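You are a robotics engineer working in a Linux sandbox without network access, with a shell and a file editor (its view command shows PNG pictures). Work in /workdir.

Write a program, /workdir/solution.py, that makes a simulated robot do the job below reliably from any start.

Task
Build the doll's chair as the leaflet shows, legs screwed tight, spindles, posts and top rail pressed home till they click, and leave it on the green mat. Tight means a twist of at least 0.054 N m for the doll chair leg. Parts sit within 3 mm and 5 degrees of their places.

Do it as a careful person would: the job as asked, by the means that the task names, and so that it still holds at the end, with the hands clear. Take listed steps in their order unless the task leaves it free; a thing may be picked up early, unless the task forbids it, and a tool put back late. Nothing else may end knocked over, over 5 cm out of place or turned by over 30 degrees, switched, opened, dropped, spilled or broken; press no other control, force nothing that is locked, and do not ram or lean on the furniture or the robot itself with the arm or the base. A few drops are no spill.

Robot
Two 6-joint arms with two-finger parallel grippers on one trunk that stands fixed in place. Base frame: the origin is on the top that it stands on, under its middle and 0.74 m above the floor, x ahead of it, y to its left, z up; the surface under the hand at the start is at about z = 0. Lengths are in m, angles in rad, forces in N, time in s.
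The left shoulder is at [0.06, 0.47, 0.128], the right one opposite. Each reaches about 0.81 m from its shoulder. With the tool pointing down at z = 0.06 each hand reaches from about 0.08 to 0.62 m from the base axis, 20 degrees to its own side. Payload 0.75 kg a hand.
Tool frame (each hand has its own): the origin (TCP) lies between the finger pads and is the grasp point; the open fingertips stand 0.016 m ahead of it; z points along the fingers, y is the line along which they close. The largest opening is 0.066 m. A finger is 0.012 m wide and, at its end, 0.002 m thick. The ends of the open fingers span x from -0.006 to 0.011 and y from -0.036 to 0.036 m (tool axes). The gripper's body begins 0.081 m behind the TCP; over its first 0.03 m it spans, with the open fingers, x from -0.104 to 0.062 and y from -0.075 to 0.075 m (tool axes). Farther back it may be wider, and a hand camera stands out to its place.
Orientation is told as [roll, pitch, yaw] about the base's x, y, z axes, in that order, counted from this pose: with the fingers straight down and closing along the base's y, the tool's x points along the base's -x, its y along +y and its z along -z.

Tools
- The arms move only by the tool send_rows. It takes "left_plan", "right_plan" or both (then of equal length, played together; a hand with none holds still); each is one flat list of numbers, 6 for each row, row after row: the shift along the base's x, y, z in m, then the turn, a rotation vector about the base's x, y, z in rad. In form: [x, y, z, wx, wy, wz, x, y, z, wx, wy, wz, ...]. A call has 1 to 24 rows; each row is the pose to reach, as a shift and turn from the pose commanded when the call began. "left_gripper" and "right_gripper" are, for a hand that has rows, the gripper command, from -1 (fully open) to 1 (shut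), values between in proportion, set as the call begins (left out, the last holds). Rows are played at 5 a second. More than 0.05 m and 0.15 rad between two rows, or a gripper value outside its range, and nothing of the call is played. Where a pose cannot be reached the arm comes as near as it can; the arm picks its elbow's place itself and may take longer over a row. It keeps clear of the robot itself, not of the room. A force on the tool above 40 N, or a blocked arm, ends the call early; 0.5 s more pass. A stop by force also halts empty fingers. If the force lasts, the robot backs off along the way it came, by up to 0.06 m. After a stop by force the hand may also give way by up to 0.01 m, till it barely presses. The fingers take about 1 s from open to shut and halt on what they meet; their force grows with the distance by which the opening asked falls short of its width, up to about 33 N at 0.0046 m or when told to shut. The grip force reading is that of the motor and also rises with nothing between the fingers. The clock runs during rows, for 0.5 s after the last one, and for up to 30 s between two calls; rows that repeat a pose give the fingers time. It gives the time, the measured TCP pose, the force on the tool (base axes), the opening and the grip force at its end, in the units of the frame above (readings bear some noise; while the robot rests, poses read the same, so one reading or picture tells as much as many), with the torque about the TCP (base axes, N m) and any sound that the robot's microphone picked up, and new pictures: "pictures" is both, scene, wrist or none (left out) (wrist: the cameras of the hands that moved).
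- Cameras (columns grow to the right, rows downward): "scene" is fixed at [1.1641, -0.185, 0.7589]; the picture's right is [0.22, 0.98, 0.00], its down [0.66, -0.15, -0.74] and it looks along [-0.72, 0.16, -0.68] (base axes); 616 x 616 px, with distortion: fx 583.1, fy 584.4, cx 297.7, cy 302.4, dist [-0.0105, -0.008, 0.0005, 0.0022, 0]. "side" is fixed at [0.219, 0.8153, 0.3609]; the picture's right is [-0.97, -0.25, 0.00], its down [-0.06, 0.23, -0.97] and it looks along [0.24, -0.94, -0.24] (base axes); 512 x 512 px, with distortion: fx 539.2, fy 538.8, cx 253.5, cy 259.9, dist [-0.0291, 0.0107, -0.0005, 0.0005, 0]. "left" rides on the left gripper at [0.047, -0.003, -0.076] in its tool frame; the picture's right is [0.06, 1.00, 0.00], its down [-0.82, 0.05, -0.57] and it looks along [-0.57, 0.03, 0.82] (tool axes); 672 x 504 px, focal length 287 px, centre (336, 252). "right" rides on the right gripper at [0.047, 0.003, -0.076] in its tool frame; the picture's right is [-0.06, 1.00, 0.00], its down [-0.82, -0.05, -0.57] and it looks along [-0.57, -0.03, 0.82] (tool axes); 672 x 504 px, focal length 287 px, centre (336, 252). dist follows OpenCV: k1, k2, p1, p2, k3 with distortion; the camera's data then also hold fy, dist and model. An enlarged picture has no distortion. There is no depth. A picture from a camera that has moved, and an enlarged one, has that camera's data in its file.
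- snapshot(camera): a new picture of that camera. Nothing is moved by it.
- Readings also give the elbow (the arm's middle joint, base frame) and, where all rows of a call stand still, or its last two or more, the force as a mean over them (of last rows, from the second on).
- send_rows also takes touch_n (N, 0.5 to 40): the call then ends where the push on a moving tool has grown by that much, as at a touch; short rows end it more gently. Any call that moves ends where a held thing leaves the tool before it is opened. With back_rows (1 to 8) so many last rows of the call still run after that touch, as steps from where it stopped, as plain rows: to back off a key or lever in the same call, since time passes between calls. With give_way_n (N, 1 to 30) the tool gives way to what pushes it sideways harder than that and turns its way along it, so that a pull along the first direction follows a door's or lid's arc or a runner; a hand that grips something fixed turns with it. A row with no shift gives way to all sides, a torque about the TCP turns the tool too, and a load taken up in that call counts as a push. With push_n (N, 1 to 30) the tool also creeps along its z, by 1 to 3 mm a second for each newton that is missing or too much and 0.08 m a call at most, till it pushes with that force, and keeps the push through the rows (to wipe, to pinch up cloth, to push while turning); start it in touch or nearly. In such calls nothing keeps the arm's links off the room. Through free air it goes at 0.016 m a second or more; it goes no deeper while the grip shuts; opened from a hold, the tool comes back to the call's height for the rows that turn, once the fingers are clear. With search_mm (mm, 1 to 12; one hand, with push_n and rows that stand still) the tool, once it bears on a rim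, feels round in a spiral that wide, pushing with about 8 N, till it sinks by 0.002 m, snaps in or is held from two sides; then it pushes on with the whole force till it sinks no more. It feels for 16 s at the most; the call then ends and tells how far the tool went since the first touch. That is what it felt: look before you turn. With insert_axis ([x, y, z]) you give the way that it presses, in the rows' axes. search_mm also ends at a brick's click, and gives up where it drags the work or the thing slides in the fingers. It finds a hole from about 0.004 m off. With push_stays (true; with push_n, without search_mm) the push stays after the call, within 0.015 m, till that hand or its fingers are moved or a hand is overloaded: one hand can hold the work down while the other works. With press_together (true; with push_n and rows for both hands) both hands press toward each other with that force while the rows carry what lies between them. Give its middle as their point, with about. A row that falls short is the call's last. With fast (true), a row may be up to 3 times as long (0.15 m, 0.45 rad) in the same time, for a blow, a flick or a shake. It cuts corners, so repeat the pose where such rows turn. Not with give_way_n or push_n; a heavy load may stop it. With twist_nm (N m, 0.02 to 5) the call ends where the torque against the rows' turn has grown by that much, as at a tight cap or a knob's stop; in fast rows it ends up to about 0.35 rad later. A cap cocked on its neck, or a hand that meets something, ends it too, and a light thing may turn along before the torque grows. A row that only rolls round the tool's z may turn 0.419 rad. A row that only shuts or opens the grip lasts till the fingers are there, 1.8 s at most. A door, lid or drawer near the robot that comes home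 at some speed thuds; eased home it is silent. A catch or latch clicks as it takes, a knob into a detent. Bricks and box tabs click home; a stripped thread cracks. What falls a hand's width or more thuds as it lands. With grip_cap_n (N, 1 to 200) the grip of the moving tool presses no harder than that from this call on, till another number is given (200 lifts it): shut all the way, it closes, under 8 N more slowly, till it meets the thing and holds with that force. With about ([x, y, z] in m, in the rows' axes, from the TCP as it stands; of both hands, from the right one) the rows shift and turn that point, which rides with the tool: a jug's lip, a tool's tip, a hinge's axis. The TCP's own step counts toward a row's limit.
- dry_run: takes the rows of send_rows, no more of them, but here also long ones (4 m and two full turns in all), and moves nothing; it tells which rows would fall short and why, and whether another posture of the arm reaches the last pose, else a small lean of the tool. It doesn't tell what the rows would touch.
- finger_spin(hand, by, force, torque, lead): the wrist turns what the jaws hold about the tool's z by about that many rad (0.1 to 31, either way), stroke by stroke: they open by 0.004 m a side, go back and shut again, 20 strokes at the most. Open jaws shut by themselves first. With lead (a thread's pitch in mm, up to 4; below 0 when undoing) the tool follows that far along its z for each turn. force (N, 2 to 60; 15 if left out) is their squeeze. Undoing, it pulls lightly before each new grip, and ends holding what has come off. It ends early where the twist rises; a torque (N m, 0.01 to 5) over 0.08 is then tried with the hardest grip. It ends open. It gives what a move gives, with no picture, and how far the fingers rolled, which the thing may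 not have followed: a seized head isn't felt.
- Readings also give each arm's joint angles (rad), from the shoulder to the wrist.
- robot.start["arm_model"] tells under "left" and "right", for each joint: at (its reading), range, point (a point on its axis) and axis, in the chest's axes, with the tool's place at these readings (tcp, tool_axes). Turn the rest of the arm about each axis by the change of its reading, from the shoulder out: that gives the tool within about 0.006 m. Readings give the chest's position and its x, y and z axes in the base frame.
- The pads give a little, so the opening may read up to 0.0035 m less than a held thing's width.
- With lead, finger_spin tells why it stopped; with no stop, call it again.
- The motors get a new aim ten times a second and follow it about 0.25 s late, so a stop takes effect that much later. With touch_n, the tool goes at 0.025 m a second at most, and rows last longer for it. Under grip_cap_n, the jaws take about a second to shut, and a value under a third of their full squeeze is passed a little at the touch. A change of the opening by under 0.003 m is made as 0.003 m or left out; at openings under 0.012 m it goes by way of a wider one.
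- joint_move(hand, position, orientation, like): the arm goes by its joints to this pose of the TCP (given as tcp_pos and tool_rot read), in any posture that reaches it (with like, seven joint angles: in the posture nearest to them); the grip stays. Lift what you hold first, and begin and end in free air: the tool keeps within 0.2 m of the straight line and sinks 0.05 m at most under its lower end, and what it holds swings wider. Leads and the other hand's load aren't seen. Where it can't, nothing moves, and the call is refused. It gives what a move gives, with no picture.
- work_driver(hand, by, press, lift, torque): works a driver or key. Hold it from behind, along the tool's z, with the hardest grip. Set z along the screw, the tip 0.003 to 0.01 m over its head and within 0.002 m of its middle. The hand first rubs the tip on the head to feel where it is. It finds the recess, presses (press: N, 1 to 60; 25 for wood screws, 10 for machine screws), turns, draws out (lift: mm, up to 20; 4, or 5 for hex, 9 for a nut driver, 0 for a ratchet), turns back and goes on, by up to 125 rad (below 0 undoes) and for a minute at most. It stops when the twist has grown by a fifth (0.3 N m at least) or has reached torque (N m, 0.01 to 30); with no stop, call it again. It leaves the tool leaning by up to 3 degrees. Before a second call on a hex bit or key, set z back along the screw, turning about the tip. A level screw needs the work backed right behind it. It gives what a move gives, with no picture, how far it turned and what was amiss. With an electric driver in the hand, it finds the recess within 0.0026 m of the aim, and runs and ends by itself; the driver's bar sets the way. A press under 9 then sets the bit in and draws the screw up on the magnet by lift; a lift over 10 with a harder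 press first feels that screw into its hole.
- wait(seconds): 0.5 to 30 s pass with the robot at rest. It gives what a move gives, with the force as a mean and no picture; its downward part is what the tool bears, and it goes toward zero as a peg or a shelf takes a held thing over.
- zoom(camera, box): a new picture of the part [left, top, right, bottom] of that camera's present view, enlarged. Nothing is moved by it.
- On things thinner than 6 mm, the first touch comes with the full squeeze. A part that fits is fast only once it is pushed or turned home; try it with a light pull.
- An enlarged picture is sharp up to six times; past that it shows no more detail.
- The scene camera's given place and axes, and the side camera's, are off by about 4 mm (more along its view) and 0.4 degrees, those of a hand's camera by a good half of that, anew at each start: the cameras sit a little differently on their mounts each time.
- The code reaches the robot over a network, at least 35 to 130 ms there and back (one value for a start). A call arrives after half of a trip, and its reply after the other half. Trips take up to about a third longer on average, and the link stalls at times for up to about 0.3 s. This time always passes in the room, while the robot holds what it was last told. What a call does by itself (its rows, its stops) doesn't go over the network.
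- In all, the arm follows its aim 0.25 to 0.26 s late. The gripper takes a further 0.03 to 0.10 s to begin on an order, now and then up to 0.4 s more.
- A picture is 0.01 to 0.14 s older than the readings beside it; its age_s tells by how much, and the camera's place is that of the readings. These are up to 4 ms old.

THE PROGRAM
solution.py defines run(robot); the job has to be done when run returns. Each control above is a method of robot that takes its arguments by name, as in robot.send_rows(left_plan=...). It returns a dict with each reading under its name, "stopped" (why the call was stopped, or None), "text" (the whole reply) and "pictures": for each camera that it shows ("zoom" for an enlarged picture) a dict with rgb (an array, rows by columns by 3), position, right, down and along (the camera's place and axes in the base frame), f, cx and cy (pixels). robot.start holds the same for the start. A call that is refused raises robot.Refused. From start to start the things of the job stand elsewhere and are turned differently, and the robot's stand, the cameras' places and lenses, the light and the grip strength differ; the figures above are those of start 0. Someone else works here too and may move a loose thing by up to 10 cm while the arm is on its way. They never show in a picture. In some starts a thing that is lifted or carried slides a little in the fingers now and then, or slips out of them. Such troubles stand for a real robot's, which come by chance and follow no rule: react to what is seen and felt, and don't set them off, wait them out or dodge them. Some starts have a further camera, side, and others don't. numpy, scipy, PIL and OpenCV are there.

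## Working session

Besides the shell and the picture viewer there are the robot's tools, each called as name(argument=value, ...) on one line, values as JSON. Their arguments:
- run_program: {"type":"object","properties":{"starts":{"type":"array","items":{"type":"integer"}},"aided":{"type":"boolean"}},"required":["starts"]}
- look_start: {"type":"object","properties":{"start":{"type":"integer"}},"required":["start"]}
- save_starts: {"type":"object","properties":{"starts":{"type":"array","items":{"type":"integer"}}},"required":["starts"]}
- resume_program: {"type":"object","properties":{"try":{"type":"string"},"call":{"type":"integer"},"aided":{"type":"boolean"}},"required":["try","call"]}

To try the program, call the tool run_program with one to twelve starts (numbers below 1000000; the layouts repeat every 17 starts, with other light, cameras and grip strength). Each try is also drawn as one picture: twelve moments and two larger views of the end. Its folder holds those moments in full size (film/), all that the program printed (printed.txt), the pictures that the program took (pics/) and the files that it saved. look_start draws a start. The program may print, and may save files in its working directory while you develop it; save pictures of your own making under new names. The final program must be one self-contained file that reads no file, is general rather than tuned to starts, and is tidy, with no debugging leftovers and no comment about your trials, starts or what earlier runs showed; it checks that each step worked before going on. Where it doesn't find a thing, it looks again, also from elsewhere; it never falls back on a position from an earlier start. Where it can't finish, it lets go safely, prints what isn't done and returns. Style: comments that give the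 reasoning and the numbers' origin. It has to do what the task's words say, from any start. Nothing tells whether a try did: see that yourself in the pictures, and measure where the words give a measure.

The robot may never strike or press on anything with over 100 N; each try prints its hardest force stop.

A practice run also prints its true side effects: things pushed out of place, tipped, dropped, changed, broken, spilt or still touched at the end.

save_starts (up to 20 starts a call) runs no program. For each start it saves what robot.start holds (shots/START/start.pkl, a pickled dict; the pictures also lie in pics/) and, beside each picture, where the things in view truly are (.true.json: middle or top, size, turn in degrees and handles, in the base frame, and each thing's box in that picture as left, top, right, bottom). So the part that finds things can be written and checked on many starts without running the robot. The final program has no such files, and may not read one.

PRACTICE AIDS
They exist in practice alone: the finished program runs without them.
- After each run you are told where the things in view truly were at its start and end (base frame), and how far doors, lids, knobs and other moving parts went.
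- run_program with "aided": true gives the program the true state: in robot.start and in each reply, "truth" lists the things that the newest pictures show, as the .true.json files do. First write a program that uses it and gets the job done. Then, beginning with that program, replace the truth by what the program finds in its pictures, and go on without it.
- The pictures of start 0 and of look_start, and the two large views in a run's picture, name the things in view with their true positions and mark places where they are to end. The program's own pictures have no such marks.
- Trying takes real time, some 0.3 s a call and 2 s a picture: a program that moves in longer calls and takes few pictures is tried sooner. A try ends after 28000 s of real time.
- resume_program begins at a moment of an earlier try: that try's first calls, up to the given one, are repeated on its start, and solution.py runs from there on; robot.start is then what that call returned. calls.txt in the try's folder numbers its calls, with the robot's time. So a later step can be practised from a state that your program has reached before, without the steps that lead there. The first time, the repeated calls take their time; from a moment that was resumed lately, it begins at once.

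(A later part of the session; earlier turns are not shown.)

View /workdir/view/a.png

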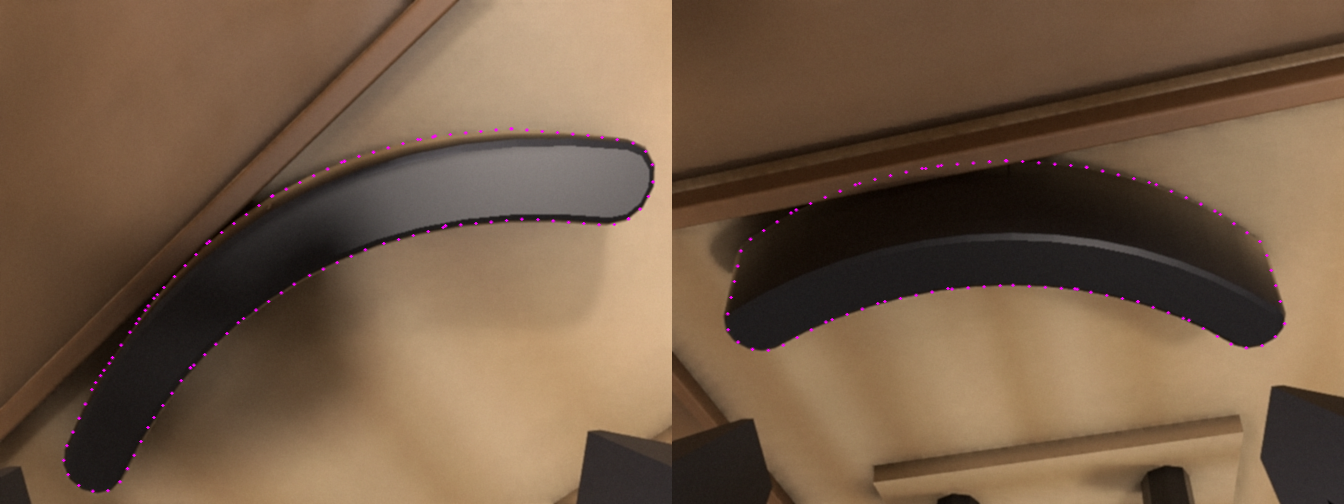

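```bash
cd /workdir
ls src; cat src/c_move.py | sed -n 1,60p; cat src/f_cell.py | head -50
```

```text
a_geom.py
b_arm.py
c_move.py
d_view.py
d_wfit.py
e_survey.py
f_cell.py


STICKY = np.array([0, 1, 1, 0, 0, 0], bool)  # shoulder and elbow have a wide friction band


class Arm(Kinematics):
    """One arm with its camera. Its poses are the true ones, as far as they are calibrated;
    self.motors is the model by which the robot reads and commands."""

    # Spread of the errors: joint zeros, the foot's place and lean, the camera's place and axes.
    SPREAD = np.r_[0.015, 0.01, 0.01, [0.05] * 3, [0.005] * 3, [0.008] * 2, [0.002] * 3, [0.003] * 3]

    def __init__(self, cell, side):
        start = cell.robot.start
        super().__init__(start, side)
        self.cell, self.name, self.motors = cell, side, Kinematics(start, side)
        self.load = np.zeros((0, 4))  # balls of what the hand holds (tool frame)
        self.read(start)
        self.given_mount = inv(self.motors.forward(self.q)) @ camera_pose(start["pictures"][side])
        self.correct(np.zeros(len(self.SPREAD)))
        self.lens = Picture(start["pictures"][side], self)
        self.aim = None               # commanded joints
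        self.way = np.ones(6)         # the way each joint last moved
        self.bias = np.zeros((2, 6))  # lag beyond the model's, moving down and up

    def correct(self, errors):
        self.errors = errors
        self.zeros, self.shoulder = errors[:6], self.motors.shoulder + errors[6:9]
        self.stand = rot([errors[9], errors[10], 0])
        self.mount = self.given_mount @ stepped(np.eye(4), errors[11:])

    def stance(self, given):
        """The posture in which a picture with that given camera pose was taken."""
        q = self.motors.inverse(given @ inv(self.given_mount), self.q)
        return self.q if q is None or np.abs(q - self.q).max() > 0.03 else q

    def camera(self, q=None):
        return self.forward(self.q if q is None else q) @ self.mount

    def read(self, reply):
        side = self.name
        if side + "_tcp_pos" not in reply:
            return
        axes = Rotation.from_euler("xyz", reply[side + "_tool_rot"]).as_matrix() @ DOWN
        coarse = np.array(reply[side + "_joint angles"])[JOINTS] * self.signs
        fine = self.motors.inverse(pose(reply[side + "_tcp_pos"], axes), coarse)
        # The joint readings come in steps of 1.5 mrad; the tool's pose is read more finely.
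        self.q = fine if fine is not None and np.abs(fine - coarse).max() < 0.03 else coarse
        self.opening = reply[side + "_gripper_width"]
        self.squeeze = reply[side + "_grasp_force"]
        self.force = np.array(reply[side + "_contact_force"])

    @property
    def tool(self):
        return self.forward(self.q)

    def lag(self, q, way):
        """How far the joints rest from their aim: they sag under gravity, and friction holds them
        back by a band that grows with the load (figures from moving each joint to and fro)."""
        _, fore, tool, _, wrist, _ = self.frames(q)


# ---------------------------------------------------------------- the work cell

class Cell:
    def __init__(self, robot):
        self.robot = robot
        self.left, self.right = Arm(self, "left"), Arm(self, "right")
        self.scene = FixedCamera(robot.start, "scene")
        self.survey = Survey([self.left, self.right, self.scene])
        self.draw = np.random.default_rng(1)

    def call(self, name, **arguments):
        reply = getattr(self.robot, name)(**arguments)
        self.left.read(reply)
        self.right.read(reply)
        return reply

    def other(self, arm):
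        return self.left if arm is self.right else self.right

    def look(self, owner, points=None, margin=0.01):
        """A new picture, enlarged on the points if there are any."""
        if points is None:
            return Picture(self.call("snapshot", camera=owner.name)["pictures"][owner.name], owner)
        view, points = owner.lens.placed(owner.camera()), np.reshape(points, (-1, 3))
        pixels = view.project(points)
        low, high = pixels.min(0), pixels.max(0)
        share = np.max((high - low + 2 * margin / view.pixel(points.mean(0))) / view.size)
        span = view.size * np.clip(share, 1 / 6, 0.95)  # sharp up to six times
        corner = np.clip((low + high - span) / 2, 0, view.size - span)
        box = [int(round(v)) for v in (*corner, *(corner + span))]
        return Picture(self.call("zoom", camera=owner.name, box=box)["pictures"]["zoom"], owner)

    def travel(self, arm, q, margin=0.03, **options):
        obstacles = self.obstacles() + [self.other(arm).as_obstacle()]
        reply = arm.follow(arm.spaced(arm.route(arm.q, q, obstacles, margin)), **options)
        if reply["stopped"]:
            raise Trouble(f"the {arm.name} arm was stopped on its way: {reply['stopped']}")

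    def park(self, arm):
        self.travel(arm, PARKED)

    def viewpoints(self, arm, points, ranges, steep, count, margin=0.04):
        """Random free postures whose camera sees all the points, from a range of distances and
        looking down at least that steeply."""
        middle, obstacles, found = points.mean(0), self.obstacles() + [self.other(arm).as_obstacle()], []
        hand = hand_balls(arm.opening)[12:]
        fingers = balls(hand[:, :3], hand[:, 3] + 0.003)
        for _ in range(60 * count):
```

```bash
cd /workdir && ls && wc -l src/*.py *.py
```

```text
__pycache__
an1.pkl
an1.py
an2.py
an3.py
an3b.py
an4.py
an5.py
an6.py
an7.py
build.py
cam.py
devtools.py
exp1.py
exp2.py
exp3.py
exp4.py
exp5.py
exp6.py
exp7.py
exp8.py
exp9.py
kin.py
lib.py
mont.py
pics
plot.py
runs
shots
solution.py
src
start0
t1.py
t2.py
t3.py
t4.py
topview.py
view
   135 src/a_geom.py
    98 src/b_arm.py
   192 src/c_move.py
   134 src/d_view.py
   107 src/d_wfit.py
    67 src/e_survey.py
    91 src/f_cell.py
    57 an1.py
    40 an2.py
    40 an3.py
    46 an3b.py
    20 an4.py
    15 an5.py
    18 an6.py
     5 an7.py
     6 build.py
    20 cam.py
    70 devtools.py
    52 exp1.py
    28 exp2.py
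    18 exp3.py
    28 exp4.py
    19 exp5.py
    14 exp6.py
    33 exp7.py
    21 exp8.py
    32 exp9.py
    34 kin.py
   824 lib.py
    14 mont.py
    19 plot.py
   824 solution.py
    15 t1.py
    30 t2.py
    17 t3.py
    35 t4.py
    24 topview.py
  3242 total
```

```bash
cd /workdir && cat src/a_geom.py src/b_arm.py
```

```text
import copy
import functools

import cv2
import numpy as np
from scipy.optimize import least_squares
from scipy.spatial.transform import Rotation

EX, EY, EZ = np.eye(3)
DOWN = np.diag([-1.0, 1.0, -1.0])  # tool axes at roll = pitch = yaw = 0


class Trouble(Exception):
    """A step could not be done or did not pass its check."""


# ---------------------------------------------------------------- geometry

def unit(v):
    v = np.asarray(v, float)
    return v / np.maximum(np.linalg.norm(v, axis=-1, keepdims=True), 1e-12)


def norm(v):
    return float(np.linalg.norm(v))


def wrap(angle):
    return (angle + np.pi) % (2 * np.pi) - np.pi


def rot(vector):
    return cv2.Rodrigues(np.array(vector, float).reshape(3))[0]


def rotvec(matrix):
    return Rotation.from_matrix(matrix).as_rotvec()


def pose(position=(0, 0, 0), axes=None):
    T = np.zeros(np.shape(position)[:-1] + (4, 4)) + np.eye(4)
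    T[..., :3, 3] = position
    if axes is not None:
        T[..., :3, :3] = axes
    return T


def inv(T):
    return pose(-T[:3, :3].T @ T[:3, 3], T[:3, :3].T)


def apply(T, points):
    return np.asarray(points, float) @ T[:3, :3].T + T[:3, 3]


def shifted(T, shift):
    return pose(T[:3, 3] + shift, T[:3, :3])


def turned(T, vector, about):
    """T turned by a rotation vector about a point, both in base axes."""
    R = rot(vector)
    return pose(about + R @ (T[:3, 3] - about), R @ T[:3, :3])


def difference(A, B):
    """Shift and turn (base axes) that lead from pose B to pose A."""
    return np.r_[A[:3, 3] - B[:3, 3], rotvec(A[:3, :3] @ B[:3, :3].T)]


def stepped(T, step):
    return pose(T[:3, 3] + step[:3], rot(step[3:]) @ T[:3, :3])


def between(a, b):
    """Rotation vector of the shortest turn from direction a to direction b."""
    axis = np.cross(a, b)
    return unit(axis) * np.arctan2(norm(axis), np.dot(a, b))


def heading(v):
    return float(np.arctan2(v[1], v[0]))


def level(angle):
    return np.array([np.cos(angle), np.sin(angle), 0.0])


def tool_axes(towards, tilt=0.0, roll=0.0):
    """Fingers leaning by tilt from straight down to the heading; they close level at roll 0."""
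    return rot(EZ * towards) @ rot(-EY * tilt) @ DOWN @ rot(EZ * roll)


def turns(angles, axis):
    """Stack of rotation matrices about base axis 1 (y) or 2 (z)."""
    i, j = (2, 0) if axis == 1 else (0, 1)
    R = np.zeros(np.shape(angles) + (3, 3))
    R[..., axis, axis] = 1
    R[..., i, i] = R[..., j, j] = np.cos(angles)
    R[..., j, i] = np.sin(angles)
    R[..., i, j] = -np.sin(angles)
    return R


# ---------------------------------------------------------------- obstacles
# Each obstacle is a function from points (..., 3) to their distance from it.

def capsule(a, b, radius):
    a, b = np.array(a, float), np.array(b, float)

    def distance(p):
        t = np.clip((p - a) @ (b - a) / max(np.dot(b - a, b - a), 1e-12), 0, 1)
        return np.linalg.norm(p - a - t[..., None] * (b - a), axis=-1) - radius
    return distance


def block(T, size):
    back, half = inv(T), np.array(size) / 2

    def distance(p):
        d = np.abs(apply(back, p)) - half
        return np.linalg.norm(np.maximum(d, 0), axis=-1) + np.minimum(d.max(-1), 0)
    return distance


def balls(centres, radii):
    def distance(p):
        square = (p * p).sum(-1)[..., None] - 2 * p @ centres.T + (centres * centres).sum(-1)
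        return (np.sqrt(np.maximum(square, 0)) - radii).min(-1)
    return distance


def beads(a, b, radius, count):
    """Rows of x, y, z, radius along a line."""
    return np.c_[np.linspace(a, b, count), np.full(count, radius)]


# ---------------------------------------------------------------- the arms

JOINTS = [0, 1, 3, 4, 5, 6]  # the third of the seven readings is a dummy
ELBOW_OFFSET = 0.0596        # the elbow stands this far ahead of the upper arm's line


def hand_balls(opening):
    """Balls that fill the hand (tool frame); its outline was measured in side views."""
    parts = [beads((0, -0.056, -0.093), (0, 0.056, -0.093), 0.028, 5),      # finger rail
             beads((0, 0, -0.125), (0, 0, -0.2), 0.036, 3),                 # wrist
             beads((-0.09, -0.008, -0.117), (-0.09, 0.008, -0.117), 0.033, 2),  # block on a stalk
             [(-0.048, 0, -0.12, 0.018), (0.047, 0, -0.08, 0.016)]]         # stalk, camera
    for side in (-1, 1):
        y = opening / 2
        for z, x, out, radius in ((0.011, 0.003, 0.002, 0.003), (0.0, 0.006, 0.005, 0.005),
                                  (-0.014, 0.01, 0.01, 0.008), (-0.032, 0.013, 0.016, 0.012),
                                  (-0.056, 0.013, 0.017, 0.013)):
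            parts.append([(-x, side * (y + out), z, radius), (x, side * (y + out), z, radius)])
    return np.vstack(parts)


class Kinematics:
    """Closed-form model of one arm. Joint vectors are [heading, shoulder, elbow, forearm roll,
    wrist pitch, wrist roll], the left arm's mirrored readings turned to the right arm's signs."""

    def __init__(self, start, side):
        model = start["arm_model"][side]
        points = np.array(model["point"]) + start["chest position"]
        self.signs = np.array([-1, 1, 1, -1, 1, -1]) if side == "left" else np.ones(6)
        self.shoulder, self.stand, self.zeros = points[1], np.eye(3), np.zeros(6)
        self.upper = norm(points[3] - points[1])
        self.fore = norm(points[5] - points[3])
        self.hand = norm(np.add(model["tcp"], start["chest position"]) - points[5])
        self.bend = np.arcsin(ELBOW_OFFSET / self.upper)
        limits = np.sort(np.array(model["range"])[JOINTS] * self.signs[:, None], axis=1)
        self.low, self.high = limits[:, 0] + 0.06, limits[:, 1] - 0.06
        # Nearly stretched, the elbow has to swing widely for a millimetre of reach.
        self.low[2] = self.bend + 0.22

    def frames(self, q):
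        """Axes of the upper arm, forearm and tool and places of elbow, wrist and TCP."""
        q = np.asarray(q, float) + self.zeros
        waist = self.stand @ turns(q[..., 0], 2)
        upper = waist @ turns(q[..., 1], 1)
        fore = waist @ turns(q[..., 1] + q[..., 2], 1)
        tool = fore @ turns(q[..., 3], 2) @ turns(q[..., 4], 1) @ turns(q[..., 5], 2)
        elbow = self.shoulder + upper @ (self.upper * np.array([np.sin(self.bend), 0, np.cos(self.bend)]))
        wrist = elbow + self.fore * fore[..., 2]
        return upper, fore, tool, elbow, wrist, wrist + self.hand * tool[..., 2]

    def forward(self, q):
        _, _, tool, _, _, tcp = self.frames(q)
        return pose(tcp, tool)

    def jacobian(self, q, point):
        """Shift of a point that rides with the tool, and the tool's turn, for each joint (6 x 6)."""
        upper, fore, tool, elbow, wrist, _ = self.frames(q)
        pitch = fore @ turns(q[3] + self.zeros[3], 2)
        axes = np.array([self.stand[:, 2], upper[:, 1], fore[:, 1], fore[:, 2], pitch[:, 1], tool[:, 2]])
        levers = point - np.array([self.shoulder, self.shoulder, elbow, wrist, wrist, wrist])
        return np.c_[np.cross(axes, levers), axes].T

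    def solutions(self, T):
        """Both wrist postures (elbow up) for a tool pose, limits not checked."""
        wrist = (T[:3, 3] - self.hand * T[:3, 2] - self.shoulder) @ self.stand
        reach = norm(wrist)
        cosine = (reach ** 2 - self.upper ** 2 - self.fore ** 2) / (2 * self.upper * self.fore)
        if abs(cosine) > 1:
            return []
        fold = np.arccos(cosine)
        lean = np.arccos(wrist[2] / reach) - np.arctan2(self.fore * np.sin(fold), self.upper + self.fore * cosine)
        arm = [heading(wrist), lean - self.bend, fold + self.bend]
        W = (self.stand @ turns(arm[0], 2) @ turns(lean + fold, 1)).T @ T[:3, :3]
        roll, spin = np.arctan2(W[1, 2], W[0, 2]), np.arctan2(W[2, 1], -W[2, 0])
        pitch = np.arccos(np.clip(W[2, 2], -1, 1))
        return [wrap(np.array(arm + hand) - self.zeros)
                for hand in ([roll, pitch, spin], [roll + np.pi, -pitch, spin + np.pi])]

    def inverse(self, T, near):
        """The posture for a tool pose that continues from near, or None."""
        found = self.solutions(T)
        return min(found, key=lambda q: norm(q - near)) if found else None

    def allowed(self, q):
        return q is not None and bool(np.all(q > self.low) and np.all(q < self.high))

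    def body(self, q, tool_balls):
        """Centres (..., n, 3) and radii (n) of balls that fill the arm and its hand."""
        upper, fore, tool, elbow, _, tcp = self.frames(q)
        links = ((upper, self.shoulder, UPPER_ARM), (fore, elbow, FOREARM), (tool, tcp, tool_balls))
        centres = [np.asarray(at)[..., None, :] + b[:, :3] @ np.swapaxes(R, -1, -2) for R, at, b in links]
        return np.concatenate(centres, axis=-2), np.concatenate([b[:, 3] for _, _, b in links])


UPPER_ARM = np.vstack([beads((0, 0, 0.1), (0, 0, 0.28), 0.02, 10), beads((0.01, 0, 0.3), (0.06, 0, 0.3), 0.035, 3)])
FOREARM = np.vstack([beads((0, 0, 0.03), (0, 0, 0.15), 0.026, 6), beads((0, 0, 0.18), (0, 0, 0.27), 0.036, 4)])
```

```bash
cd /workdir && cat src/c_move.py
```

```text
STICKY = np.array([0, 1, 1, 0, 0, 0], bool)  # shoulder and elbow have a wide friction band


class Arm(Kinematics):
    """One arm with its camera. Its poses are the true ones, as far as they are calibrated;
    self.motors is the model by which the robot reads and commands."""

    # Spread of the errors: joint zeros, the foot's place and lean, the camera's place and axes.
    SPREAD = np.r_[0.015, 0.01, 0.01, [0.05] * 3, [0.005] * 3, [0.008] * 2, [0.002] * 3, [0.003] * 3]

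    def __init__(self, cell, side):
        start = cell.robot.start
        super().__init__(start, side)
        self.cell, self.name, self.motors = cell, side, Kinematics(start, side)
        self.load = np.zeros((0, 4))  # balls of what the hand holds (tool frame)
        self.read(start)
        self.given_mount = inv(self.motors.forward(self.q)) @ camera_pose(start["pictures"][side])
        self.correct(np.zeros(len(self.SPREAD)))
        self.lens = Picture(start["pictures"][side], self)
        self.aim = None               # commanded joints
        self.way = np.ones(6)         # the way each joint last moved
        self.bias = np.zeros((2, 6))  # lag beyond the model's, moving down and up

    def correct(self, errors):
        self.errors = errors
        self.zeros, self.shoulder = errors[:6], self.motors.shoulder + errors[6:9]
        self.stand = rot([errors[9], errors[10], 0])
        self.mount = self.given_mount @ stepped(np.eye(4), errors[11:])

    def stance(self, given):
        """The posture in which a picture with that given camera pose was taken."""
        q = self.motors.inverse(given @ inv(self.given_mount), self.q)
        return self.q if q is None or np.abs(q - self.q).max() > 0.03 else q

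    def camera(self, q=None):
        return self.forward(self.q if q is None else q) @ self.mount

    def read(self, reply):
        side = self.name
        if side + "_tcp_pos" not in reply:
            return
        axes = Rotation.from_euler("xyz", reply[side + "_tool_rot"]).as_matrix() @ DOWN
        coarse = np.array(reply[side + "_joint angles"])[JOINTS] * self.signs
        fine = self.motors.inverse(pose(reply[side + "_tcp_pos"], axes), coarse)
        # The joint readings come in steps of 1.5 mrad; the tool's pose is read more finely.
        self.q = fine if fine is not None and np.abs(fine - coarse).max() < 0.03 else coarse
        self.opening = reply[side + "_gripper_width"]
        self.squeeze = reply[side + "_grasp_force"]
        self.force = np.array(reply[side + "_contact_force"])

    @property
    def tool(self):
        return self.forward(self.q)

    def lag(self, q, way):
        """How far the joints rest from their aim: they sag under gravity, and friction holds them
        back by a band that grows with the load (figures from moving each joint to and fro)."""
        _, fore, tool, _, wrist, _ = self.frames(q)
        reach = norm((wrist - self.shoulder)[:2])
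        hand = -self.jacobian(q, wrist + tool[:, 2])[2, 3:5]
        sag = np.r_[0, 0.038 * reach, 0.009 * norm(fore[:2, 2]), 0.01 * hand, 0]
        band = np.r_[0.001, 0.028 * reach, 0.007, 0, 0, 0]
        return sag - band * way + self.bias[(way > 0).astype(int), range(6)]

    def swing(self, q):
        """Go by the joints; this also fixes the commanded pose anew."""
        T = self.motors.forward(q)
        like = np.insert(q * self.signs, 2, 0.0)
        self.cell.call("joint_move", hand=self.name, position=T[:3, 3].tolist(), like=like.tolist(),
                       orientation=Rotation.from_matrix(T[:3, :3] @ DOWN).as_euler("xyz").tolist())
        self.aim = np.array(q)

    def command(self, aims, **options):
        """Send commanded postures as rows, 24 to a call, with more between those too far apart."""
        rows = [self.aim]
        for aim in aims:
            step = difference(self.motors.forward(aim), self.motors.forward(rows[-1]))
            count = int(max(norm(step[:3]) / 0.045, norm(step[3:]) / 0.135)) + 1
            rows += list(np.linspace(rows[-1], aim, count + 1)[1:])
        for first in range(1, len(rows), 24):
            start, part = self.motors.forward(self.aim), rows[first:first + 24]
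            plan = np.concatenate([difference(self.motors.forward(q), start) for q in part])
            reply = self.cell.call("send_rows", **{self.name + "_plan": plan.tolist()}, **options)
            self.aim = part[-1]
            if reply["stopped"]:
                break
        return reply

    def follow(self, postures, free=True, **options):
        """Pass through postures, commanding ahead of them by the lag that each joint will have.
        After a move through free air the lag that is left improves the model."""
        aims, last = [], self.q
        for q in postures:
            moved = np.abs(q - last) > 0.0007
            self.way = np.where(moved, np.sign(q - last), self.way)
            last = np.where(moved, q, last)
            aims.append(q - self.lag(q, self.way))
        if free:
            # The robot ignores steps under about 1 mm and 5 mrad. A last step that stays inside
            # the shoulder's friction band moves nothing, but makes it take up the exact aim.
            aims += [aims[-1] - [0, 0.008 * self.way[1], 0, 0, 0, 0], aims[-1]]
        reply = self.command(aims, **options)
        if free and not reply["stopped"]:
            left = self.q - self.aim - self.lag(self.q, self.way)
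            self.bias[(self.way > 0).astype(int), range(6)] += left * STICKY
            self.bias += left * [0.6, 0, 0, 0.4, 0.4, 0.4]  # these scatter by 2 mrad: average them
        return reply

    def settle(self, T, point=(0, 0, 0), tolerance=0.0006, tries=12):
        """Correct until a point of the tool frame is where the pose T has it; gives the level miss."""
        for attempt in range(tries + 1):
            at = apply(self.tool, point)
            miss = np.r_[apply(T, point) - at, difference(T, self.tool)[3:]]
            near = abs(miss[2]) < 2 * tolerance and norm(miss[3:]) < 0.012
            if attempt == tries or near and norm(miss[:2]) < tolerance:
                return norm(miss[:2])
            # The last bit is left to the joints that do not stick.
            used = ~STICKY if near and norm(miss[:2]) < 0.002 else np.ones(6, bool)
            weights = np.array([1, 1, 0.3, 0.04, 0.04, 0.04])
            step = np.linalg.lstsq(self.jacobian(self.q, at) * used * weights[:, None], miss * weights, rcond=1e-4)[0]
            self.follow([self.q + step])

    def grip(self, opening, force=200, rows=4):
        """Open to a width, or shut (0) with a force."""
        return self.command([self.aim] * rows, grip_cap_n=force,
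                            **{self.name + "_gripper": float(np.clip(1 - opening / 0.033, -1, 1))})

    def spaced(self, corners, speed=1.0):
        """Postures along a path through corners, eased at both ends and inside a row's limits."""
        fine = np.vstack([np.linspace(a, b, 20, endpoint=False) for a, b in zip(corners, corners[1:])] + [corners[-1]])
        _, _, tool, _, _, tcp = self.frames(fine)
        cost = np.max([np.linalg.norm(np.diff(tcp, axis=0), axis=1) / 0.03,
                       np.linalg.norm(np.diff(tool, axis=0), axis=(1, 2)) / np.sqrt(2) / 0.095,
                       np.abs(np.diff(fine, axis=0)).max(1) / 0.12], axis=0)
        run = np.r_[0, np.cumsum(cost + 1e-9)]
        t = np.linspace(0, 1, int(np.ceil(run[-1] / speed)) + 1)[1:]
        at = (t - 0.45 * np.sin(2 * np.pi * t) / (2 * np.pi)) * run[-1]
        return list(np.stack([np.interp(at, run, fine[:, j]) for j in range(6)], axis=1))

    def straight(self, A, B, near, step=0.005):
        """Postures on the straight way from pose A (left out) to pose B, or None if out of reach."""
        gap, postures = difference(B, A), []
        count = int(max(norm(gap[:3]), 0.2 * norm(gap[3:])) / step) + 1
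        for share in np.linspace(0, 1, count + 1)[1:]:
            q = self.inverse(stepped(A, share * gap), near)
            if not self.allowed(q) or np.abs(q - near).max() > 0.5:
                return None
            postures.append(q)
            near = q
        return postures

    def clearance(self, q, obstacles, opening=None, load=None):
        """Least gap between the arm at postures q (..., 6) and the obstacles."""
        tool = hand_balls(self.opening if opening is None else opening)
        centres, radii = self.body(q, np.vstack([tool, self.load if load is None else load]))
        return np.min([(distance(centres) - radii).min(-1) for distance in obstacles], axis=0)

    def as_obstacle(self):
        return balls(*self.body(self.q, np.vstack([hand_balls(self.opening), self.load])))

    def route(self, start, goal, obstacles, margin=0.03):
        """Corners of a joint path that keeps the margin, or as much of it as its ends have."""
        ends = self.clearance(np.array([start, goal]), obstacles)

        def free(a, b):
            q = np.linspace(a, b, int(np.abs(b - a).max() / 0.04) + 3)
            away = np.abs(q[:, None] - np.array([start, goal])).max(-1)
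            needed = np.minimum(margin, (ends - 0.002 + 0.04 * away).min(-1))
            return np.all(self.clearance(q, obstacles) >= needed)

        if free(start, goal):
            return [start, goal]
        draw = np.random.default_rng(0)
        trees = [[([start], 0.0)], [([goal], 0.0)]]
        for spread in np.linspace(0.15, 1.0, 500):
            via = start + (goal - start) * draw.uniform(-0.1, 1.1, 6) + spread * draw.normal(size=6) * [0.4, 0.5, 0.5, 0.5, 0.5, 0.5]
            via = np.clip(via, self.low, self.high)
            via[4] = np.sign(goal[4]) * max(abs(via[4]), 0.3)
            if self.clearance(via, obstacles) < margin:
                continue
            joined = []
            for tree in trees:
                for path, cost in sorted(tree, key=lambda b: b[1] + norm(b[0][-1] - via))[:3]:
                    if free(path[-1], via):
                        tree.append((path + [via], cost + norm(path[-1] - via)))
                        joined.append(path + [via])
                        break
            if len(joined) == 2:
                return joined[0] + joined[1][-2::-1]
        raise Trouble(f"no free way for the {self.name} arm")
```

```bash
cd /workdir && cat src/d_view.py src/d_wfit.py
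```

```text
# ---------------------------------------------------------------- pictures

def camera_pose(data):
    u, _, vt = np.linalg.svd(np.array([data["right"], data["down"], data["along"]], float).T)
    return pose(data["position"], u @ vt)


class FixedCamera:
    SPREAD = np.r_[0.004, 0.004, 0.008, [0.007] * 3]  # of its place and axes, as given

    def __init__(self, start, name):
        self.name, self.given = name, camera_pose(start["pictures"][name])
        self.correct(np.zeros(6))
        self.lens = Picture(start["pictures"][name], self)

    def correct(self, errors):
        self.errors = errors

    def stance(self, given):
        return None

    def camera(self, q=None):
        return self.given @ stepped(np.eye(4), self.errors)


class Picture:
    def __init__(self, data, owner):
        self.rgb = np.asarray(data["rgb"])[..., :3].astype(np.float32)
        self.owner, self.stance = owner, owner.stance(camera_pose(data))
        self.T = owner.camera(self.stance)
        self.focal = np.array([data["f"], data.get("fy", data["f"])])
        self.centre = np.array([data["cx"], data["cy"]]) - 0.5  # array indices count from a pixel's middle
        self.dist = np.array(data.get("dist", np.zeros(5)), float)
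        self.size = np.array(self.rgb.shape[1::-1])
        self.blockers = np.zeros((0, 4))  # balls of the arms, which hide what is behind them

    def shade(self):
        """Logarithm of the colours: an edge then reads alike in light and in shadow."""
        return np.log(cv2.GaussianBlur(self.rgb, (0, 0), 1.0) + 40)

    @property
    def eye(self):
        return self.T[:3, 3]

    def placed(self, T):
        """The same picture with its camera at another pose."""
        other = copy.copy(self)
        other.T = T
        return other

    def distort(self, flat):
        k1, k2, p1, p2, k3 = self.dist
        x, y = flat[..., 0], flat[..., 1]
        r = np.minimum(x * x + y * y, 1.5)
        gain = 1 + r * (k1 + r * (k2 + r * k3))
        return np.stack([x * gain + 2 * p1 * x * y + p2 * (r + 2 * x * x),
                         y * gain + 2 * p2 * x * y + p1 * (r + 2 * y * y)], axis=-1)

    def project(self, points):
        seen = apply(inv(self.T), points)
        flat = seen[..., :2] / np.maximum(seen[..., 2:], 1e-4)
        return (self.distort(flat) if self.dist.any() else flat) * self.focal + self.centre

    def rays(self, pixels):
        flat = wanted = (np.asarray(pixels, float) - self.centre) / self.focal
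        for _ in range(4):
            flat = flat + wanted - self.distort(flat)
        return unit(np.concatenate([flat, np.ones_like(flat[..., :1])], axis=-1)) @ self.T[:3, :3].T

    def at_height(self, pixels, z):
        rays = self.rays(pixels)
        return self.eye + rays * ((z - self.eye[2]) / rays[..., 2:])

    def inside(self, pixels, margin=2):
        return np.all((pixels > margin) & (pixels < self.size - 1 - margin), axis=-1)

    def pixel(self, point):
        """Width of a pixel at that point."""
        return apply(inv(self.T), point)[..., 2] / self.focal[0]


def sample(image, pixels):
    pixels = np.asarray(pixels, np.float32)
    flat = pixels.reshape(pixels.shape[0], -1, 2)
    found = cv2.remap(image, flat, None, cv2.INTER_LINEAR, borderMode=cv2.BORDER_REPLICATE)
    return found.reshape(pixels.shape[:-1] + image.shape[2:])


def peaks(score, least, apart):
    """Row and column of local maxima, the best first."""
    top = cv2.dilate(score, np.ones((2 * apart + 1,) * 2, np.uint8))
    found = np.argwhere((score >= top) & (score > least))
    return found[np.argsort(-score[tuple(found.T)])]


def find_discs(picture, plane, extent, radius):
    """Middles of round patches that are lighter and warmer than the dark paint around them, on the
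    xy plane of a pose. The picture is first redrawn as seen square to that plane."""
    warm = picture.rgb @ np.float32([1, 1, -0.9])
    warm = np.log(cv2.GaussianBlur(np.maximum(warm, 0), (0, 0), 0.8) + 25)
    cell = radius / 10
    ticks = np.arange(-extent, extent, cell)
    grid = np.stack([*np.meshgrid(ticks, ticks), np.zeros((len(ticks),) * 2)], axis=-1)
    flat = cv2.GaussianBlur(sample(warm, picture.project(apply(plane, grid))), (0, 0), 0.8)
    slope = np.stack(np.gradient(flat)[::-1], axis=-1)
    slope /= np.linalg.norm(slope, axis=-1, keepdims=True) + 0.02
    offsets = np.stack(np.meshgrid(*[np.arange(-14.0, 15)] * 2), axis=-1)
    rim = np.exp(-0.5 * (np.linalg.norm(offsets, axis=-1) - 10) ** 2)
    kernel = -unit(offsets) * (rim / rim.sum())[..., None]
    score = sum(cv2.filter2D(slope[..., i], -1, kernel[..., i]) for i in (0, 1))
    spokes = np.array([level(a) for a in np.linspace(0, 2 * np.pi, 48, endpoint=False)])
    along = radius * np.linspace(0.78, 1.3, 27)
    found = []
    for row, column in peaks(score, 0.3, 12)[:16]:
        middle = grid[row, column]
        for _ in range(2):
            pixels = picture.project(apply(plane, middle + spokes[:, None] * along[:, None]))
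            fall = np.maximum(-np.diff(sample(np.exp(warm), pixels), axis=1), 0)
            fall = np.maximum(fall - 0.5 * fall.max(1, keepdims=True), 0) + 1e-9
            edge = fall @ (along[1:] + along[:-1]) / 2 / fall.sum(1)
            # Until the camera is calibrated the redrawn disc is an ellipse.
            terms = np.c_[spokes[:, :2], np.ones(48), spokes[:, 0] * spokes[:, 1], spokes[:, 0] ** 2 - 0.5]
            weight = np.ones(48)
            for _ in range(6):
                fit = np.linalg.lstsq(terms * weight[:, None], edge * weight, rcond=None)[0]
                miss = np.abs(edge - terms @ fit) / max(0.02 * radius, 0.3 * picture.pixel(plane[:3, 3]))
                weight = 1 / (1 + miss ** 2)
            middle = middle + np.r_[fit[:2], 0]
        if np.mean(miss < 1.5) > 0.7 and picture.inside(pixels).all():
            found.append(apply(plane, middle))
    return np.reshape(found, (-1, 3))


# ---------------------------------------------------------------- outline fitting
# A shape is a list of convex solids, each its corner points and its tone (-1 dark, 1 light).

def outline(picture, solids, blockers, count=220):
    """Points on the visible outline of solids, their outward normals in the picture and tones."""
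    hulls = []
    for corners, _ in solids:
        pixels = picture.project(corners)
        order = cv2.convexHull(pixels.astype(np.float32), returnPoints=False)[:, 0]
        sides = np.roll(pixels[order], -1, axis=0) - pixels[order]
        hulls.append((corners[order], pixels[order], unit(sides[:, ::-1] * [1, -1]), np.linalg.norm(sides, axis=1)))
    spacing = max(sum(hull[3].sum() for hull in hulls) / count, 2.0)
    depths = [norm(corners.mean(0) - picture.eye) for corners, _ in solids]
    found = []
    for i, (corners, _, normals, lengths) in enumerate(hulls):
        run = np.r_[0, np.cumsum(lengths)]
        at = np.arange(spacing / 2, run[-1], spacing)
        side = np.searchsorted(run, at) - 1
        share = ((at - run[side]) / lengths[side])[:, None]
        points = corners[side] * (1 - share) + np.roll(corners, -1, axis=0)[side] * share
        pixels = picture.project(points)
        seen = picture.inside(pixels)
        for j, (_, rim, outward, _) in enumerate(hulls):
            if j != i and (solids[j][1] == solids[i][1] or depths[j] < depths[i]):
                seen &= (((pixels + normals[side])[:, None] - rim) * outward).sum(-1).max(1) > 0
        found.append(np.c_[points, normals[side], np.full(len(at), solids[i][1])][seen])
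    found = np.vstack(found)
    found = found[in_sight(picture.eye, found[:, :3], blockers)]
    return found[:, :3], found[:, 3:5], found[:, 5]


def in_sight(eye, points, blockers):
    """Which points no ball (rows of x, y, z, radius) hides from the eye."""
    centres, radii = blockers[:, :3] - eye, blockers[:, 3]
    outside = np.linalg.norm(centres, axis=1) > radii + 0.004  # a hand's camera sits inside its own ball
    centres, radii = centres[outside], radii[outside]
    along = np.clip(unit(points - eye) @ centres.T, 0, np.linalg.norm(points - eye, axis=1)[:, None])
    square = (centres * centres).sum(1) - 2 * along * (unit(points - eye) @ centres.T) + along ** 2
    return np.all(square > radii ** 2, axis=1)


def edges_across(picture, pixels, normals, tones, reach, keep=5):
    """Offsets (pixels) and strengths (0 to 1) of the clearest edges along each normal."""
    steps = np.arange(-reach - 1.0, reach + 2)
    shade = sample(picture.shade, pixels[:, None] + normals[:, None] * steps[:, None])
    slope = shade[:, 2:] - shade[:, :-2]
    size = np.linalg.norm(slope, axis=2) / np.sqrt(3)
    before, here, after = size[:, :-2], size[:, 1:-1], size[:, 2:]
    # A dark part is mostly darker than its ground, but gloss can turn that round.
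    expected = slope[:, 1:-1].sum(2) * tones[:, None] < 0
    strength = (here >= before) * (here > after) * here ** 2 / (here ** 2 + 0.1 ** 2) * np.where(expected, 1, 0.4)
    offsets = steps[2:-2] + np.clip(0.5 * (after - before) / np.maximum(2 * here - before - after, 1e-6), -1, 1)
    best = np.argsort(-strength, axis=1)[:, :keep]
    return np.take_along_axis(offsets, best, 1), np.take_along_axis(strength, best, 1)


def freedoms(T, shifts=(), spins=(), about=None):
    """Columns of shift and turn by which a pose may be off: one standard deviation each."""
    lever = T[:3, 3] - (T[:3, 3] if about is None else about)
    return np.array([np.r_[s, 0, 0, 0] for s in shifts] + [np.r_[np.cross(w, lever), w] for w in spins]).T


def fit_shape(shape, T, free, pictures):
    """The pose near T at which the shape's outline lies best on the edges of the pictures, and for
    each picture the share of the outline that found an edge."""
    draw, x = np.random.default_rng(0), np.zeros(free.shape[1])
    for stage in range(3):
        now = stepped(T, free @ x)
        solids, parts = [(apply(now, corners), tone) for corners, tone in shape], []
        for index, picture in enumerate(pictures):
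            points, normals, tones = outline(picture, solids, picture.blockers)
            if len(points) < 12:
                continue
            pixels = picture.project(points)
            moves = free[:3].T[:, None] + np.cross(free[3:].T[:, None], points - now[:3, 3])
            slopes = ((picture.project(points + 0.01 * moves) - pixels) * normals).sum(-1).T * 100
            spread = np.linalg.norm(slopes, axis=1).max()
            reach = int(6 + (2.5, 0.4, 0)[stage] * spread)
            parts.append((slopes, *edges_across(picture, pixels, normals, tones, reach),
                          np.full(len(points), max(1.5, (0.3, 0.08, 0)[stage] * spread)), np.full(len(points), index)))
        if not parts:
            return T, np.zeros(len(pictures))
        slopes, offsets, strengths, widths, source = (np.concatenate(column) for column in zip(*parts))

        def support(trials, width):
            gaps = offsets - ((trials - x) @ slopes.T)[..., None]
            return strengths * np.exp(-0.5 * (gaps / width[:, None]) ** 2)

        def best(trials, width, count):
            score = support(trials, width).max(-1).sum(-1) - 0.5 * (trials ** 2).sum(1)
            return trials[np.argsort(-score)[:count]]

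        trials = x + (1.1, 0.15, 0)[stage] * draw.normal(size=((900, 100, 1)[stage], len(x)))
        trials = best(np.vstack([x, trials]), widths, 14)
        for share in np.linspace(0, 1, 10):
            width = widths ** (1 - share) * 0.8 ** share
            weights = support(trials, width)
            weights *= weights == weights.max(-1, keepdims=True)
            weights /= width[:, None] ** 2
            normal = np.einsum("ni,tn,nj->tij", slopes, weights.sum(-1), slopes, optimize=True) + np.eye(len(x))
            trials = x + np.linalg.solve(normal, ((weights * offsets).sum(-1) @ slopes - x)[..., None])[..., 0]
        trials = best(trials, np.full(len(widths), 1.2), 1)
        hits = support(trials, np.full(len(widths), 2.0))[0].max(-1)
        x = trials[0]
    return stepped(T, free @ x), np.array([hits[source == i].sum() / max((source == i).sum(), 1) for i in range(len(pictures))])
```

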